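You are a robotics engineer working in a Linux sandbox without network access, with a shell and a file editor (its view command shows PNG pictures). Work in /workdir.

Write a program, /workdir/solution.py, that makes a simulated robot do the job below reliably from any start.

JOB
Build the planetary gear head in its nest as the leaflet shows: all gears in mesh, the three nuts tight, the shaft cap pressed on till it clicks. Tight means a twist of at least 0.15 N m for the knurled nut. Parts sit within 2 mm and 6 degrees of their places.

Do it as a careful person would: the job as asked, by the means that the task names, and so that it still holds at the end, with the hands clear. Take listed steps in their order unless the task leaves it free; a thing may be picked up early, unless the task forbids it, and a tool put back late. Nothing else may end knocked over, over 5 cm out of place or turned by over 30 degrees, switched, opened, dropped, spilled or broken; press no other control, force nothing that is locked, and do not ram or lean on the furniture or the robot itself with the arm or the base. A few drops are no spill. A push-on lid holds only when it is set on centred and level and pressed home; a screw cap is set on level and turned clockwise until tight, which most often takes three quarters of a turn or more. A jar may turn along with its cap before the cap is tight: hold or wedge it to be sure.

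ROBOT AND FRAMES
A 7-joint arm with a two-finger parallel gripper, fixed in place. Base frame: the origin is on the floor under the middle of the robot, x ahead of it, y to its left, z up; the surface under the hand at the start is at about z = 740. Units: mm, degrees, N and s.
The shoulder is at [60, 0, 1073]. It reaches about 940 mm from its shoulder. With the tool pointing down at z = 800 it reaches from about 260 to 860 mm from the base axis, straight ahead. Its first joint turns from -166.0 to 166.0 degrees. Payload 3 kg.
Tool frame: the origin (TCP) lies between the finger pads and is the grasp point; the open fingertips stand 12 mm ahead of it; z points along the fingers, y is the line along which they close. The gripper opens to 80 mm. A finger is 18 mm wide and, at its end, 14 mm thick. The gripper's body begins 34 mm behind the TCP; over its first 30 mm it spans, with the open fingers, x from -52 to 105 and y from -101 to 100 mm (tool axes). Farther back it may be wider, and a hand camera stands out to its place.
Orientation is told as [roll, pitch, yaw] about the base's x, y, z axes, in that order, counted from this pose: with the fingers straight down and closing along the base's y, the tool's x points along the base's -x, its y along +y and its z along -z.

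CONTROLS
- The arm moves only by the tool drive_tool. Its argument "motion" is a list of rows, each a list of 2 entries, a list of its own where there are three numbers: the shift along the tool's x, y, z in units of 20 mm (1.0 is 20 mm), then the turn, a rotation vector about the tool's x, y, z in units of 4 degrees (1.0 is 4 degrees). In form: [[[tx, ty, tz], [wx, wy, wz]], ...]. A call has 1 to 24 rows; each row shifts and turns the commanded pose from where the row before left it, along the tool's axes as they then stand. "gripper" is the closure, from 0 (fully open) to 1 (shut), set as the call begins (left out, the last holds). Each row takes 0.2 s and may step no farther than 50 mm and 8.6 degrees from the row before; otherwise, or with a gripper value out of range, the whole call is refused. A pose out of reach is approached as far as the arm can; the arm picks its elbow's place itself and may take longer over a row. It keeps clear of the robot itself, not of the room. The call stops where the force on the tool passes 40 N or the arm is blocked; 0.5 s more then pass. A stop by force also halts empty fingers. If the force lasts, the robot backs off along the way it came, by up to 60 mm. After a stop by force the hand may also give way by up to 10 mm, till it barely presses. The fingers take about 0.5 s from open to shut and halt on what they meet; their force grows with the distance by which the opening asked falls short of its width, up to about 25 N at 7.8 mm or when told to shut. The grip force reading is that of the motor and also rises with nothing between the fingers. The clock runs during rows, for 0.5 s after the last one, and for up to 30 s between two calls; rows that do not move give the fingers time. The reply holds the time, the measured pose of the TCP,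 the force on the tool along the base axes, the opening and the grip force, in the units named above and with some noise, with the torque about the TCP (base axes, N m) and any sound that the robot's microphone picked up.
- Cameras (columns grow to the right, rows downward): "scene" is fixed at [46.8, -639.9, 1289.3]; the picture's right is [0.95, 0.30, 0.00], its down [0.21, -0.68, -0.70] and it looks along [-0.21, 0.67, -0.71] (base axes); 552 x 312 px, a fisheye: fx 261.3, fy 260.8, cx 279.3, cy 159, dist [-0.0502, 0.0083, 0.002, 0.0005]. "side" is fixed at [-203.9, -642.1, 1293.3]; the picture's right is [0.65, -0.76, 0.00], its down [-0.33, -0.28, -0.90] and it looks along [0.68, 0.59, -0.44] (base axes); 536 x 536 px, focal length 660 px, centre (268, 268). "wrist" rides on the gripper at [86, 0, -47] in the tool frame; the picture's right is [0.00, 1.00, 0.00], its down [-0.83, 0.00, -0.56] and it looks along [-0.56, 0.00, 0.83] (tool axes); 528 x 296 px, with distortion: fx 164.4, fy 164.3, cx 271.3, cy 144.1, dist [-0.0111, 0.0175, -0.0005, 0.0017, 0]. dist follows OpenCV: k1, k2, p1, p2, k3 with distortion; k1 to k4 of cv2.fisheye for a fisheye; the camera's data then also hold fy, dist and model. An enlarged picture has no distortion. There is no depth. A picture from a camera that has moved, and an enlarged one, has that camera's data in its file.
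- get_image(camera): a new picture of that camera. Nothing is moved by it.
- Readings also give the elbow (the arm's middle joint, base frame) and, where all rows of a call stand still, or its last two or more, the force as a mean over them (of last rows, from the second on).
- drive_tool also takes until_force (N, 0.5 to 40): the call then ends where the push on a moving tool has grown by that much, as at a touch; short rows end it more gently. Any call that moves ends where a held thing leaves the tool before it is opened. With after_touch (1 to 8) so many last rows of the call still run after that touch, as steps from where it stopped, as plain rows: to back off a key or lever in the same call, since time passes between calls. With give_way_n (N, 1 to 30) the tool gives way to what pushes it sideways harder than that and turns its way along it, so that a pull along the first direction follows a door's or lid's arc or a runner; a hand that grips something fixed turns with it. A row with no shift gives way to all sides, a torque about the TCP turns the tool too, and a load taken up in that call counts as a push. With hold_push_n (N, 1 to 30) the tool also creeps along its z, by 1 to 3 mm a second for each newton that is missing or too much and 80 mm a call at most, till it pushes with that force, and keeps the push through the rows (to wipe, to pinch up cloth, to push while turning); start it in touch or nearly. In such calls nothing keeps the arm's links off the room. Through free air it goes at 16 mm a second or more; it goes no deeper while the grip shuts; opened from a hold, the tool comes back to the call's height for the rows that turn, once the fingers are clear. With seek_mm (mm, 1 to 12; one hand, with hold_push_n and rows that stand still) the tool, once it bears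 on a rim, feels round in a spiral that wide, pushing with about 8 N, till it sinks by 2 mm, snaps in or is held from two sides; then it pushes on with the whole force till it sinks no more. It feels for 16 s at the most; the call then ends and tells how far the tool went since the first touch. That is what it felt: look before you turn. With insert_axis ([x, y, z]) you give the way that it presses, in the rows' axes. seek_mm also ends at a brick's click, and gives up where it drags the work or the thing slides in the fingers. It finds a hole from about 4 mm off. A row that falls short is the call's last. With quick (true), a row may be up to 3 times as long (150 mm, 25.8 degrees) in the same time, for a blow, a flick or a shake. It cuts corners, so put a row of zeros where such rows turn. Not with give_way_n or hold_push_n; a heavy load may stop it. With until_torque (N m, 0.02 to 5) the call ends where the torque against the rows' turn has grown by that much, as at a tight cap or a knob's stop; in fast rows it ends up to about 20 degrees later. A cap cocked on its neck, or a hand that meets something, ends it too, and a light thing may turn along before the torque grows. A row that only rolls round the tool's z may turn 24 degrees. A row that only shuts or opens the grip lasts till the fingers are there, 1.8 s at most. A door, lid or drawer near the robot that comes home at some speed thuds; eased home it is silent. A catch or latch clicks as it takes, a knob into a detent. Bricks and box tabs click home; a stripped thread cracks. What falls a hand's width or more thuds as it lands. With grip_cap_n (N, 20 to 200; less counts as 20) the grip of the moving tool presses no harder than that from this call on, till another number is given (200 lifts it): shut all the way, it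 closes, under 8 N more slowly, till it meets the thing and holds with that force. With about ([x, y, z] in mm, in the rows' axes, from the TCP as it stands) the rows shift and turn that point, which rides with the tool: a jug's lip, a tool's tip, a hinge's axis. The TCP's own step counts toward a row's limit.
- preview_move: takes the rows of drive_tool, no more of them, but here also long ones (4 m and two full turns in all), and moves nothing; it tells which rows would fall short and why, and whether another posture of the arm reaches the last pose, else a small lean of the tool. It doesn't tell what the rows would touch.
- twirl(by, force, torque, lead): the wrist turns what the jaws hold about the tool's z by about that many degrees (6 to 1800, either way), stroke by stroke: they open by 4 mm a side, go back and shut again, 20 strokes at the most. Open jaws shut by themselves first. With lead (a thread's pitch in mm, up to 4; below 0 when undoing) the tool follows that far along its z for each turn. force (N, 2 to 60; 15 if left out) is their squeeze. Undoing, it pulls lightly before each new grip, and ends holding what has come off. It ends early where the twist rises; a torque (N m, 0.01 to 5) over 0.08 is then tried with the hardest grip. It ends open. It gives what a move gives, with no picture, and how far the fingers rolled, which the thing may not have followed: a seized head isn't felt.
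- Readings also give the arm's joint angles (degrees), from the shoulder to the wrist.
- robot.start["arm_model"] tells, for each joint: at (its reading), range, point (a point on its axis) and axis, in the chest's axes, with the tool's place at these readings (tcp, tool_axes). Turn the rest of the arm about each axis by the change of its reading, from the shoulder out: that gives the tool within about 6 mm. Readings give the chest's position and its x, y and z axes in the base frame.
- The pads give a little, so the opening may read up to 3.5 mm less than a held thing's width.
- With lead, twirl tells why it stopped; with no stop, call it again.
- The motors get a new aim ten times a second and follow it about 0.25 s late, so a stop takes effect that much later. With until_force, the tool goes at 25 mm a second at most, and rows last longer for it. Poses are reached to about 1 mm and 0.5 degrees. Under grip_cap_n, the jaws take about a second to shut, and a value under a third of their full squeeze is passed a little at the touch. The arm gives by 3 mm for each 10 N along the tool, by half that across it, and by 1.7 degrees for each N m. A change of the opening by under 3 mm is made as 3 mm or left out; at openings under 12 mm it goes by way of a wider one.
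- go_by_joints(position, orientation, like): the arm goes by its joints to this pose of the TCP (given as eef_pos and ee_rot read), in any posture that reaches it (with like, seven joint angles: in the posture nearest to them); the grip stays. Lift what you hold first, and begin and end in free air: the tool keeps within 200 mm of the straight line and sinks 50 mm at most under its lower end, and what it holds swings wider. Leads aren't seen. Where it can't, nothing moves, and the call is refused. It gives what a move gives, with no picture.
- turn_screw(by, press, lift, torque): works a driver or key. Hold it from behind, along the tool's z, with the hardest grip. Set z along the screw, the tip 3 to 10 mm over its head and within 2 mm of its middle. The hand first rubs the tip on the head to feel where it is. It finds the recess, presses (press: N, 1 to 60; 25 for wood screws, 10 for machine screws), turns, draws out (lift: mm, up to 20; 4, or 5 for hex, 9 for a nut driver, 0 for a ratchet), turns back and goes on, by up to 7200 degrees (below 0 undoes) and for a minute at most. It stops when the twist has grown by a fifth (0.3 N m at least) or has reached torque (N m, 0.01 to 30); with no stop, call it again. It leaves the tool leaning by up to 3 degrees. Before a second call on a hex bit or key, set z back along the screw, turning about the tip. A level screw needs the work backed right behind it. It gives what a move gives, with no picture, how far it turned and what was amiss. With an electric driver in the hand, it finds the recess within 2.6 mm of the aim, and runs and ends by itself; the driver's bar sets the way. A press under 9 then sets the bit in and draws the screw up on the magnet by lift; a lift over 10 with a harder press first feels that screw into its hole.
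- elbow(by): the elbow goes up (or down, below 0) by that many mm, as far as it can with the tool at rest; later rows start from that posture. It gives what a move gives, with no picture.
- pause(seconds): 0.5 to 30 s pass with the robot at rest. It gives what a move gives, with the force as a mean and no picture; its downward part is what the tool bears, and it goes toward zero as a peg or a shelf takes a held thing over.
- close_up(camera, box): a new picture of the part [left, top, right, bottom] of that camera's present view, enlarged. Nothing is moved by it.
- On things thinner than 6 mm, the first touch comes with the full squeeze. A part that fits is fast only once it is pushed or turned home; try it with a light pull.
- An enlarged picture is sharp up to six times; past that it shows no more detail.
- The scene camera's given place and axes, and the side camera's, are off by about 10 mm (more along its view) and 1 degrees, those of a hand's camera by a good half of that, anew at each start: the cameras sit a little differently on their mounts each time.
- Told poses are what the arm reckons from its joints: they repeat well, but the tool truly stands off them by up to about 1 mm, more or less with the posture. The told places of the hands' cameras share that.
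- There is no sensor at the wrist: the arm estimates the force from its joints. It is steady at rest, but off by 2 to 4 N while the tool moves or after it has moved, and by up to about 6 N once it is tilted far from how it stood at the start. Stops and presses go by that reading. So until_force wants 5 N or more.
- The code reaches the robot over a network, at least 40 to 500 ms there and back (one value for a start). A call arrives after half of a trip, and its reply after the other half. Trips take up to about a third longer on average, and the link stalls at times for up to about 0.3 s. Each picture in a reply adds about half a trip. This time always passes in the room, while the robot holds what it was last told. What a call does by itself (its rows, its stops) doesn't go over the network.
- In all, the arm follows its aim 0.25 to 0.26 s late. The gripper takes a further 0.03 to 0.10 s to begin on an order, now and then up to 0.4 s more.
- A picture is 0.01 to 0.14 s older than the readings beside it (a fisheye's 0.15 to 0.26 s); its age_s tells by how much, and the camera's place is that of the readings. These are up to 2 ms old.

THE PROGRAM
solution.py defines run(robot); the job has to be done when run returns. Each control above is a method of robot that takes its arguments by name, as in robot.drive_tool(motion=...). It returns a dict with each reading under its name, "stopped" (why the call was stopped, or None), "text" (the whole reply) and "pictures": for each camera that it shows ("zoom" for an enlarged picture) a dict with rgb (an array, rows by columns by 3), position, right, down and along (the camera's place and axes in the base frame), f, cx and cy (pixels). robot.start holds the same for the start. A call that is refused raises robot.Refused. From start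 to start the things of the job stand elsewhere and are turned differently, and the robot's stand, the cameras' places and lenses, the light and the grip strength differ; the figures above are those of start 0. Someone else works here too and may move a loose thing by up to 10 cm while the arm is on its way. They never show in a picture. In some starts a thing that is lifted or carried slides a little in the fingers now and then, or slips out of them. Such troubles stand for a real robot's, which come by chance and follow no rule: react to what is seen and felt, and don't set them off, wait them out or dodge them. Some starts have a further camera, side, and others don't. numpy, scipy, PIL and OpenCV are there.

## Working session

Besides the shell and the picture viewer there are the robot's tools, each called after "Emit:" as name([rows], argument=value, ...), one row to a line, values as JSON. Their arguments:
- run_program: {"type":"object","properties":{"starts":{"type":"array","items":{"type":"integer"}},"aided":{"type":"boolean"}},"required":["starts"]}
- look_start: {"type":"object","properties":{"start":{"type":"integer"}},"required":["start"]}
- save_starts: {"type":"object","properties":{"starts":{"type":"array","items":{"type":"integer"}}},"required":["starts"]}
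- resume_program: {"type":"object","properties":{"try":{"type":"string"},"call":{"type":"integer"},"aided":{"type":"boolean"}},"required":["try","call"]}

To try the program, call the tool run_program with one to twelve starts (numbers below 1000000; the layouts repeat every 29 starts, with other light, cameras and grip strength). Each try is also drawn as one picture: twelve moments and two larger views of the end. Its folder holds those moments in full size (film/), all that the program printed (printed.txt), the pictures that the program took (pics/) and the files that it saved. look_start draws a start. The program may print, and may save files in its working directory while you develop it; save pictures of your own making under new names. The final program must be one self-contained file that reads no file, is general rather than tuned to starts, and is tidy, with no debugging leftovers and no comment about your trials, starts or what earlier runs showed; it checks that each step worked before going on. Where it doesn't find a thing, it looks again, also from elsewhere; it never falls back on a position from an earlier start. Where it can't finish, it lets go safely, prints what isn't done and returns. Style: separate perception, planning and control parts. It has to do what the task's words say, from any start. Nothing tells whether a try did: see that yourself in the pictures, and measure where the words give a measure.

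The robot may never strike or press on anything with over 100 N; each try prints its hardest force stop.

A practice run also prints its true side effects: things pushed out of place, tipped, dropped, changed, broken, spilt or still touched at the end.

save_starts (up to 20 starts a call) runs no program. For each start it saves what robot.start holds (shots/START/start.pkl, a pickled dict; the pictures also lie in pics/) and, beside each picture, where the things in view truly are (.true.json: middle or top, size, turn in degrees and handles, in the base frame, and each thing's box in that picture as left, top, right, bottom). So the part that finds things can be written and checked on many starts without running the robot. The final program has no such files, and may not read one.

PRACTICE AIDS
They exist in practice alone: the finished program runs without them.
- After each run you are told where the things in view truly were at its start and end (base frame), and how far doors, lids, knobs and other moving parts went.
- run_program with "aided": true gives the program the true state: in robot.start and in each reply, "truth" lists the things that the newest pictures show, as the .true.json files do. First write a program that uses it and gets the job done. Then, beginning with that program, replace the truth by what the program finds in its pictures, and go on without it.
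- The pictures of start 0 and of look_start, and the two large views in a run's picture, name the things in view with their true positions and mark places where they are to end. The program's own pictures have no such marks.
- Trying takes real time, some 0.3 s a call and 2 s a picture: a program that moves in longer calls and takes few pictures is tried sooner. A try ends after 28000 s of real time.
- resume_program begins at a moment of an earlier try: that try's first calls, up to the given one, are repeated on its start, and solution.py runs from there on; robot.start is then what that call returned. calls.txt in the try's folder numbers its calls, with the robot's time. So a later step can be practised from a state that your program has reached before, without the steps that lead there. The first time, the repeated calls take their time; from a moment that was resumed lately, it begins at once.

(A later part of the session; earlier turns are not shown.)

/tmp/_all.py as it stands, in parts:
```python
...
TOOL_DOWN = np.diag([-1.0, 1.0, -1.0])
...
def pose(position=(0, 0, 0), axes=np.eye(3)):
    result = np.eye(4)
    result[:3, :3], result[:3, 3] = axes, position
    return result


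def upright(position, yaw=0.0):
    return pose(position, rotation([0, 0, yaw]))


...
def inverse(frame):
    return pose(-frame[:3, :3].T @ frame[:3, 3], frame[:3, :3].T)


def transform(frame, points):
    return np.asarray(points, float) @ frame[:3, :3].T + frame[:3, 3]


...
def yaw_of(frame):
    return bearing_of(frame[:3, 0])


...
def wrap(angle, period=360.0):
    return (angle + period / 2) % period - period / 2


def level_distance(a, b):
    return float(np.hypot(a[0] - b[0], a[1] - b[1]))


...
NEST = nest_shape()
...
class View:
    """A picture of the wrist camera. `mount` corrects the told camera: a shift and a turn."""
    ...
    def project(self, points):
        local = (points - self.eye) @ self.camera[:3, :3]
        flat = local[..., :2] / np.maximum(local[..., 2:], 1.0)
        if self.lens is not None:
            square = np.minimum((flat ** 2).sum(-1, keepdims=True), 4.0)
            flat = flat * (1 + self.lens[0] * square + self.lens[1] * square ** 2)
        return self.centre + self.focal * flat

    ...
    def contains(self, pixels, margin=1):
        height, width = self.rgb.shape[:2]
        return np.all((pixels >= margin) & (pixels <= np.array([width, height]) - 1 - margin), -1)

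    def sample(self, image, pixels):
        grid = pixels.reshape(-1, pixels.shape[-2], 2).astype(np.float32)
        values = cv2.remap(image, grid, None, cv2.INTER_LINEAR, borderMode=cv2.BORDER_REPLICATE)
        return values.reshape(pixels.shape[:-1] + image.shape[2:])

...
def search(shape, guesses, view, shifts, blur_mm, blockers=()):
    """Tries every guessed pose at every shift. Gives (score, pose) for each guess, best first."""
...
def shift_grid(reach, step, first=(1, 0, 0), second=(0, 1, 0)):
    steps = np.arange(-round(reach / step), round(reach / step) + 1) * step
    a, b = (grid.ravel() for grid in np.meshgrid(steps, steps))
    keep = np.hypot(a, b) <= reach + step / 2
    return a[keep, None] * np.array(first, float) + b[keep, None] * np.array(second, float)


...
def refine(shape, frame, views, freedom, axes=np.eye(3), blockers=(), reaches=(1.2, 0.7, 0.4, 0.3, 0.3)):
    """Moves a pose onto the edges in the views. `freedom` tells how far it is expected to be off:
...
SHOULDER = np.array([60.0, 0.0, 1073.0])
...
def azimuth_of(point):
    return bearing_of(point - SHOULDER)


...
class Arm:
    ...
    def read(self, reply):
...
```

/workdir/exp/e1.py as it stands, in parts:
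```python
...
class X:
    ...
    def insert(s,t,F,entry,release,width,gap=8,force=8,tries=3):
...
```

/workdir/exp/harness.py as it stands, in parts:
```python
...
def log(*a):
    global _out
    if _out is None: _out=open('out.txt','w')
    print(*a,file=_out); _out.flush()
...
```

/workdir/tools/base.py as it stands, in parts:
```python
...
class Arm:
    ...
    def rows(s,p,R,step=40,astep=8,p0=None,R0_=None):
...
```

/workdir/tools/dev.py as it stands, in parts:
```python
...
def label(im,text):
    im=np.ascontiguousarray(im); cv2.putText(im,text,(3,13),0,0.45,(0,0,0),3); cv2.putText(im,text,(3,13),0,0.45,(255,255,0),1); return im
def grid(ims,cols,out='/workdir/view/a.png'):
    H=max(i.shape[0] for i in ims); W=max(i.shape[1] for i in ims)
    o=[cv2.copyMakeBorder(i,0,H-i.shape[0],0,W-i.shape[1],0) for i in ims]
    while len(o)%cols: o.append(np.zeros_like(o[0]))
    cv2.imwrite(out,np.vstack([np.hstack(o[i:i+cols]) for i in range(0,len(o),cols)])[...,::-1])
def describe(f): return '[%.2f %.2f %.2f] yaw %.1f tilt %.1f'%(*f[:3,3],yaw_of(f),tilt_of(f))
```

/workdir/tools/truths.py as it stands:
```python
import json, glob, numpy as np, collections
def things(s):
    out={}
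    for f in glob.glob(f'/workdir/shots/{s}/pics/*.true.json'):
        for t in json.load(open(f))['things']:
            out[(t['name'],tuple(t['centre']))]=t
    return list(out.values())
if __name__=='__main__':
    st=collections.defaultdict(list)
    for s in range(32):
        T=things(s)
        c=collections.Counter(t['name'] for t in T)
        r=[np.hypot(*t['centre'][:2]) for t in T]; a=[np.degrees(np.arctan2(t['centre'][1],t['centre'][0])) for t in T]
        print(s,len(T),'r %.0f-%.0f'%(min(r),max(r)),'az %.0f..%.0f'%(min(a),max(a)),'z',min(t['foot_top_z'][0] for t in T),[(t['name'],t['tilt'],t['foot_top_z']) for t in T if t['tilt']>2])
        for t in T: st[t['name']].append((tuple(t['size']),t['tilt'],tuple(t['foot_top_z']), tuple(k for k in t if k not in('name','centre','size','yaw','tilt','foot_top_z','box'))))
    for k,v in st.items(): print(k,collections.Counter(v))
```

```bash
cd /workdir; cat > tools/m8.py <<'EOF'
import sys; sys.path.insert(0,'tools')
exec(open('tools/dev.py').read())
from truths import things
def ground(V,pix,z):
    flat=(np.asarray(pix,float)-V.centre)/V.focal; f0=flat.copy()
    if V.lens is not None:
        for _ in range(8):
            sq=(flat**2).sum(-1,keepdims=True); flat=f0/(1+V.lens[0]*sq+V.lens[1]*sq**2)
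    ray=np.concatenate([flat,np.ones(flat.shape[:-1]+(1,))],-1)@V.camera[:3,:3].T
    return V.eye+ray*((z-V.eye[2])/np.minimum(ray[...,2:],-0.05))
ims=[];N={}
for s in range(29):
    st=pickle.load(open(f'shots/{s}/start.pkl','rb'))
    p=st['pictures']['wrist']; rgb=p['rgb'].astype(np.float32)
    L=np.log(cv2.GaussianBlur(rgb,(0,0),0.7)+8); u=L[...,0]-L[...,1]; v=L[...,2]-L[...,1]
    tool=pose(st['eef_pos'],Rotation.from_euler("xyz",st["ee_rot"],degrees=True).as_matrix()@TOOL_DOWN)
    V=View(p,tool,80,np.zeros(6))
    blue=ndimage.binary_fill_holes((v-u>0.6)&(v>0.1)); lab,n=ndimage.label(blue); i=np.argmax(np.bincount(lab.ravel())[1:])+1
    P=ground(V,np.argwhere(lab==i)[:,::-1],770); c=(P.min(0)+P.max(0))/2
    R=search(NEST,[upright([c[0],c[1],740],y) for y in range(0,360,5)],V,shift_grid(20,2),1.5)
    f=refine(NEST,R[0][1],[V],[5,5,5,0,0,3],reaches=(3,2,1.5,1,1)); az=azimuth_of(f[:3,3])
    print(s,describe(f),'r %.0f az %.0f'%(level_distance(f[:3,3],SHOULDER),az),'ext',(P.max(0)-P.min(0))[:2],[(round(a,2),round(yaw_of(b))) for a,b in R[:4]])
    N[s]=f
    y=az+wrap(yaw_of(f)-az,90); B=upright([f[0,3],f[1,3],740],y)
    gx,gy=np.meshgrid(np.arange(500,-300,-2.5),np.arange(650,-650,-2.5),indexing='ij'); G=transform(B,np.stack([gx,gy,0*gx],-1))
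    pix=V.project(G); im=V.sample(V.rgb,pix); im[~V.contains(pix)]=0
    im[[120,200],::4]=(255,0,0); im[::4,[260-86,260,260+86]]=(255,0,0)
    ims.append(label(im,'%d az %.0f yaw %.0f'%(s,az,yaw_of(f))))
pickle.dump(N,open('tools/nests.pkl','wb'))
grid(ims[:15],3); grid(ims[15:],3,'view/b.png')
EOF
python3 tools/m8.py
```

```text
0 [461.81 95.57 741.25] yaw 0.0 tilt 0.0 r 413 az 13 ext [108.64 117.43] [(0.68, 0), (0.56, 120), (0.55, -120), (0.53, -90)]
1 [327.30 401.53 739.51] yaw 45.1 tilt 0.0 r 482 az 56 ext [126.33 115.6 ] [(0.42, 45), (0.37, 135), (0.35, -45), (0.32, -135)]
2 [464.58 -1.62 739.78] yaw -0.1 tilt 0.0 r 405 az -0 ext [110.48 120.01] [(0.63, 0), (0.54, -120), (0.54, 120), (0.51, 90)]
3 [354.16 356.70 735.61] yaw 44.8 tilt 0.0 r 462 az 50 ext [112.85 125.42] [(0.5, 45), (0.42, 135), (0.41, -45), (0.38, 165)]
4 [641.85 259.97 719.77] yaw 107.8 tilt 0.0 r 637 az 24 ext [83.02 88.92] [(0.13, 105), (0.13, 115), (0.13, 110), (0.13, -10)]
5 [430.42 -288.55 738.71] yaw -44.8 tilt 0.0 r 470 az -38 ext [107.79 134.21] [(0.48, -45), (0.38, -135), (0.36, 45), (0.35, 135)]
6 [364.41 358.05 735.90] yaw 44.9 tilt 0.0 r 470 az 50 ext [105.92 107.85] [(0.61, 45), (0.52, 135), (0.52, -45), (0.5, -75)]
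7 [503.89 -0.31 752.71] yaw 0.3 tilt 0.0 r 444 az -0 ext [132.17 129.24] [(0.35, 0), (0.3, 90), (0.3, -90), (0.28, 180)]
8 [323.90 395.53 738.12] yaw 44.7 tilt 0.0 r 475 az 56 ext [121.35 113.22] [(0.43, 45), (0.38, 135), (0.37, -45), (0.35, -135)]
9 [357.12 431.06 739.22] yaw 44.9 tilt 0.0 r 524 az 55 ext [129.19 110.55] [(0.39, 45), (0.36, 135), (0.35, -45), (0.33, -135)]
10 [289.50 429.63 740.37] yaw 44.7 tilt 0.0 r 487 az 62 ext [135.95 105.48] [(0.31, 45), (0.28, 135), (0.27, -45), (0.26, -135)]
11 [389.52 464.92 738.02] yaw 44.2 tilt 0.0 r 570 az 55 ext [127.8  115.16] [(0.44, 45), (0.39, 135), (0.35, -45), (0.33, -75)]
12 [454.64 -2.22 748.29] yaw -1.3 tilt 0.0 r 395 az -0 ext [117.43 120.48] [(0.39, 0), (0.35, 90), (0.31, -90), (0.3, 180)]
13 [454.49 56.10 743.46] yaw 0.0 tilt 0.0 r 398 az 8 ext [123.24 125.46] [(0.46, 0), (0.38, -90), (0.36, 90), (0.34, 120)]
14 [290.92 425.95 738.26] yaw 45.5 tilt 0.0 r 485 az 62 ext [130.28 112.79] [(0.4, 45), (0.38, -45), (0.38, 135), (0.37, -135)]
15 [391.75 466.90 737.25] yaw 44.8 tilt 0.0 r 573 az 55 ext [131.96 117.37] [(0.23, 45), (0.23, 135), (0.21, -135), (0.21, -45)]
16 [454.23 -1.60 749.44] yaw -0.1 tilt 0.0 r 394 az -0 ext [129.04 119.9 ] [(0.44, 0), (0.39, 90), (0.39, -90), (0.37, 180)]
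17 [464.13 45.94 730.00] yaw 0.2 tilt 0.0 r 407 az 6 ext [123.43 136.01] [(0.33, 0), (0.29, 120), (0.29, -120), (0.28, 90)]
18 [442.66 427.08 747.09] yaw 44.9 tilt 0.0 r 573 az 48 ext [131.72 113.09] [(0.36, 45), (0.32, -45), (0.32, 135), (0.29, -135)]
19 [391.49 327.86 744.79] yaw 45.0 tilt 0.0 r 466 az 45 ext [115.04 113.74] [(0.6, 45), (0.5, -75), (0.5, 135), (0.49, -45)]
20 [556.20 104.33 748.56] yaw -0.8 tilt 0.0 r 507 az 12 ext [130.68 118.39] [(0.35, 0), (0.32, 90), (0.3, -90), (0.28, 180)]
21 [560.69 -6.72 740.21] yaw 0.5 tilt 0.0 r 501 az -1 ext [129.12 130.5 ] [(0.34, 0), (0.3, -90), (0.3, 90), (0.29, 180)]
22 [322.51 392.78 737.98] yaw 45.1 tilt 0.0 r 472 az 56 ext [ 96.22 117.17] [(0.56, 45), (0.48, -45), (0.48, 135), (0.44, -135)]
23 [513.17 -7.50 743.55] yaw -0.1 tilt 0.0 r 453 az -1 ext [124.07 114.88] [(0.37, 0), (0.33, -90), (0.3, 90), (0.28, 180)]
24 [317.89 393.24 739.83] yaw 45.4 tilt 0.0 r 470 az 57 ext [142.49 105.81] [(0.31, 45), (0.27, 135), (0.27, -45), (0.27, -135)]
25 [413.75 321.29 728.49] yaw 45.1 tilt 0.0 r 478 az 42 ext [107.8  124.21] [(0.35, 45), (0.31, -75), (0.3, 165), (0.3, 135)]
26 [403.81 324.88 736.86] yaw 45.6 tilt 0.0 r 473 az 43 ext [122.73 115.69] [(0.51, 45), (0.44, 165), (0.43, -45), (0.43, 135)]
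27 [562.83 -1.50 739.49] yaw 0.2 tilt 0.0 r 503 az -0 ext [125.91 117.46] [(0.45, 0), (0.39, -90), (0.37, 90), (0.36, -120)]
28 [359.58 363.89 745.65] yaw 44.9 tilt 0.0 r 471 az 51 ext [124.41 116.59] [(0.44, 45), (0.39, 135), (0.38, -45), (0.35, -75)]
```

View /workdir/view/a.png

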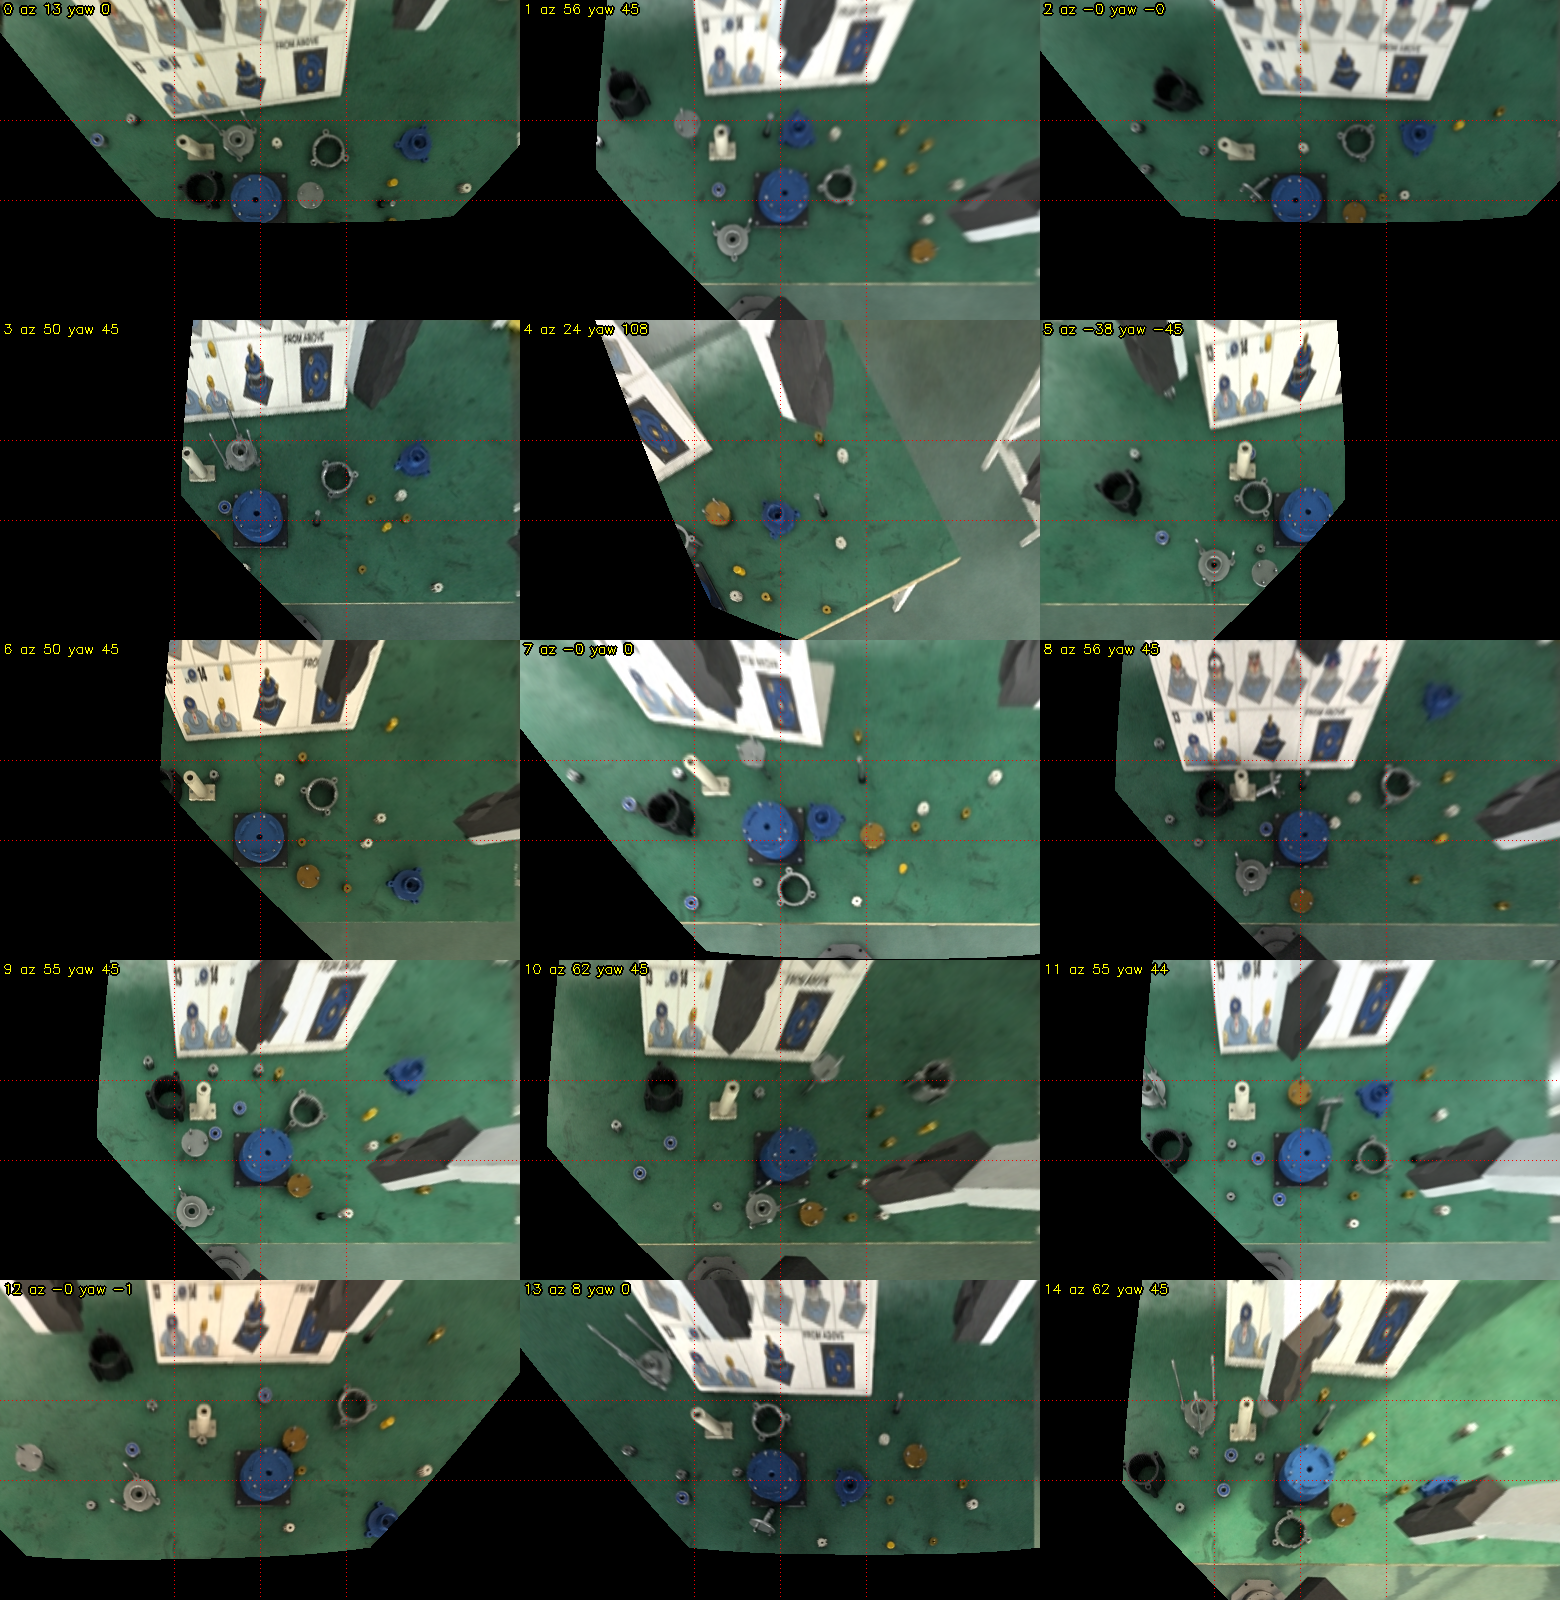

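```bash
cd /workdir; cat tools/cal0.py | head -45; python3 - <<'EOF'
import sys; sys.path.insert(0,'tools')
exec(open('tools/dev.py').read())
st=pickle.load(open('shots/2/start.pkl','rb')); p=st['pictures']['wrist']
tool=pose(st['eef_pos'],Rotation.from_euler("xyz",st["ee_rot"],degrees=True).as_matrix()@TOOL_DOWN)
V=View(p,tool,80,np.zeros(6))
def ray(pix):
    flat=(np.asarray(pix,float)-V.centre)/V.focal; f0=flat.copy()
    for _ in range(8):
        sq=(flat**2).sum(-1,keepdims=True); flat=f0/(1+V.lens[0]*sq+V.lens[1]*sq**2)
    return V.camera[:3,:3]@np.r_[flat,1]
a,b=[V.eye+ray(q)*(740-V.eye[2])/ray(q)[2] for q in((200,146),(349,147))]; w=np.linalg.norm(a-b); print(a,b,w)
r1,r2=ray((168,286)),ray((385,289))
t=np.linalg.lstsq(np.stack([-r1,r2],1),b-a,rcond=None)[0]; c,d=V.eye+t[0]*r1,V.eye+t[1]*r2; print(c,d,c-a,np.degrees(np.arctan2(np.hypot(*(c-a)[:2]),(c-a)[2])))
cv2.imwrite('view/a.png',np.vstack([cv2.resize(pickle.load(open(f'shots/{s}/start.pkl','rb'))['pictures']['side']['rgb'],None,fx=1,fy=1)[:,:,::-1] for s in (0,7)]).reshape(2,536,536,3).transpose(1,0,2,3).reshape(536,1072,3))
EOF
```

```text
from meas import *
np.set_printoptions(precision=3,suppress=True,linewidth=150)
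log=pickle.load(open('/workdir/runs/007_start0/log.pkl','rb'))
vs=[V(e[1]) for e in log[:12]]
def blobs(v):
    g=v.rgb.min(2); m=(g>150).astype(np.uint8)
    n,l,st,ce=cv2.connectedComponentsWithStats(m); return np.array([ce[i] for i in range(1,n) if 40<st[i,4]<500 and st[i,4]>0.55*st[i,2]*st[i,3]])
P=np.array([[404,37,744],[404,156,744],[522.5,37.5,744],[522.5,156,744],[431.5,64,778],[431.7,129,778],[450.5,53,778],[450.4,140,778],[507.5,86,778],[507.5,107.5,778]])
B=[blobs(v) for v in vs]; cal=np.zeros(7)
for it,gate in enumerate((25,10,4)):
    obs=[]
    for i,v in enumerate(vs):
        uv=v.set(cal).proj(P)
        for j in range(len(P)):
            d=np.linalg.norm(B[i]-uv[j],axis=1); k=d.argmin()
            if d[k]<gate: obs.append((i,j,B[i][k]))
    def res(x):
        c=np.r_[x[:6],0]; Q=x[6:].reshape(-1,3)
        for v in vs: v.set(c)
        return np.concatenate([vs[i].proj(Q[j])-b for i,j,b in obs])
    r=least_squares(res,np.r_[cal[:6],P.ravel()],loss='soft_l1',f_scale=0.5); cal=np.r_[r.x[:6],0]; P=r.x[6:].reshape(-1,3)
    print(len(obs),cal,np.median(np.abs(r.fun)))
print(P)
C=np.array([[*p,4.0] for p in P[:4]]+[[*P[:4,:2].mean(0),772,6.3],[*P[:4,:2].mean(0),771,56]])
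for it,w in enumerate((3,2,1.5,1.5)):
    obs=[]
    for i,v in enumerate(vs):
        v.set(cal)
        for j,c in enumerate(C[:4]):
            e,nr,ok=edges(v,c,w)
            if ok.mean()>0.9 and np.linalg.norm(B[i]-v.proj(c[:3]),axis=1).min()<1.5: obs.append((i,j,e,nr,ok))
    def res(x):
        Q=x[7:].reshape(-1,4)
        for v in vs: v.set(x[:7])
        return np.concatenate([((vs[i].proj(circ(Q[j]))-e)*nr).sum(1)[ok] for i,j,e,nr,ok in obs]+[[x[6]*1000]])
    r=least_squares(res,np.r_[cal,C[:4].ravel()],loss='soft_l1',f_scale=0.3); cal=r.x[:7]; C[:4]=r.x[7:].reshape(-1,4)
    print(len(obs),cal,np.median(np.abs(r.fun)))
print(C)
for i,j,e,nr,ok in obs:
    d=((vs[i].proj(circ(C[j]))-e)*nr).sum(1); print(i,j,np.linalg.lstsq(nr[ok],d[ok],rcond=None)[0])
np.save('cal_s0.npy',cal)
grid([draw(v.set(cal),C) for v in vs[:4]],2,'../view/a.png')
[ 717.91 -325.76  740.  ] [721.91  93.56 740.  ] 419.34465673931066
[ 861.79 -326.32 1006.6 ] [ 866.61   92.97 1009.66] [143.89  -0.56 266.6 ] 28.356895186164746
```

View /workdir/view/a.png

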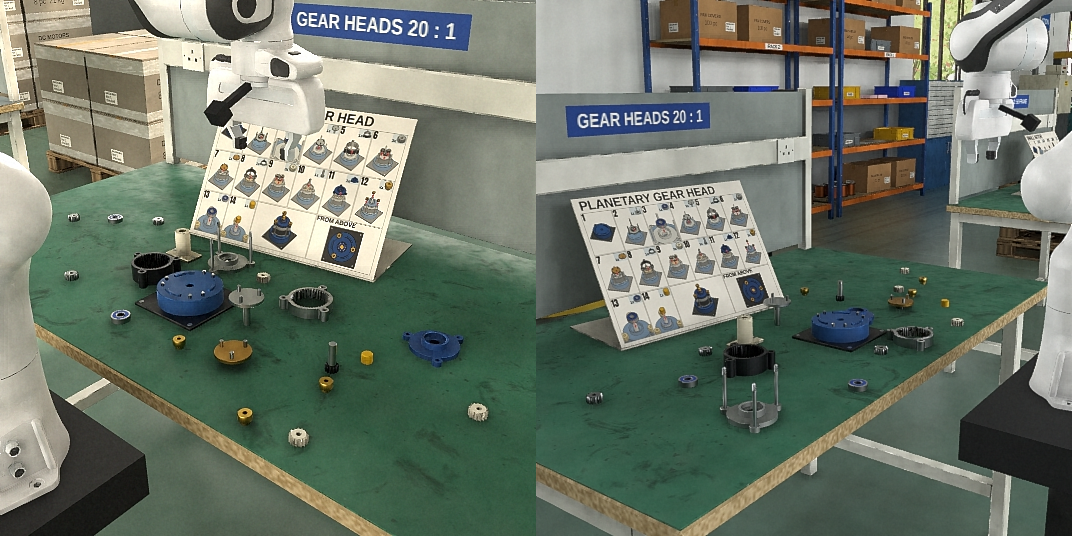

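```bash
cd /workdir; cat > tools/m9.py <<'EOF'
import sys; sys.path.insert(0,'tools')
exec(open('tools/dev.py').read())
from truths import things
N=pickle.load(open('tools/nests.pkl','rb')); rows=[]
for s in range(29):
    if s==4: continue
    for t in things(s):
        p=transform(inverse(N[s]),t['centre']); rows.append((p[0],p[1],s,t['name'],level_distance(t['centre'],SHOULDER)))
rows.sort(key=lambda r:-r[0])
for r in rows[:14]+rows[-4:]: print('%.0f %.0f start %d %s r %.0f'%r)
print(min(r[1] for r in rows),max(r[1] for r in rows))
ims=[]
for s in (2,7,13,16,21,23,27,12,20):
    st=pickle.load(open(f'shots/{s}/start.pkl','rb')); p=st['pictures']['wrist']
    V=View(p,np.eye(4),80,np.zeros(6)); B=upright([*N[s][:2,3],740],yaw_of(N[s]))
    gx,gy=np.meshgrid(np.arange(750,100,-2.5),np.arange(650,-650,-2.5),indexing='ij'); G=transform(B,np.stack([gx,gy,0*gx],-1))
    pix=V.project(G); im=V.sample(V.rgb,pix); im[~V.contains(pix)]=0
    im[[60,100,140],::4]=(255,0,0); ims.append(label(im,str(s)))
grid(ims,3)
EOF
python3 tools/m9.py
```

```text
362 -341 start 8 input flange r 863
354 396 start 17 steel planet gear r 876
346 -405 start 12 knurled nut r 841
343 -246 start 12 input pinion r 775
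336 -313 start 20 input flange r 855
318 324 start 5 steel planet gear r 872
315 264 start 3 steel planet gear r 835
308 -350 start 24 nylon planet gear r 811
308 318 start 28 steel planet gear r 858
295 -190 start 21 nylon planet gear r 820
277 370 start 12 tall ring gear r 770
277 296 start 13 output flange r 758
276 -363 start 28 nylon planet gear r 809
256 -408 start 23 nylon planet gear r 822
-175 187 start 26 steel planet gear r 342
-176 20 start 23 nylon planet gear r 277
-177 250 start 25 gear head bearing r 376
-177 -277 start 0 knurled nut r 289
-538.3514010509548 524.8482461467337
```

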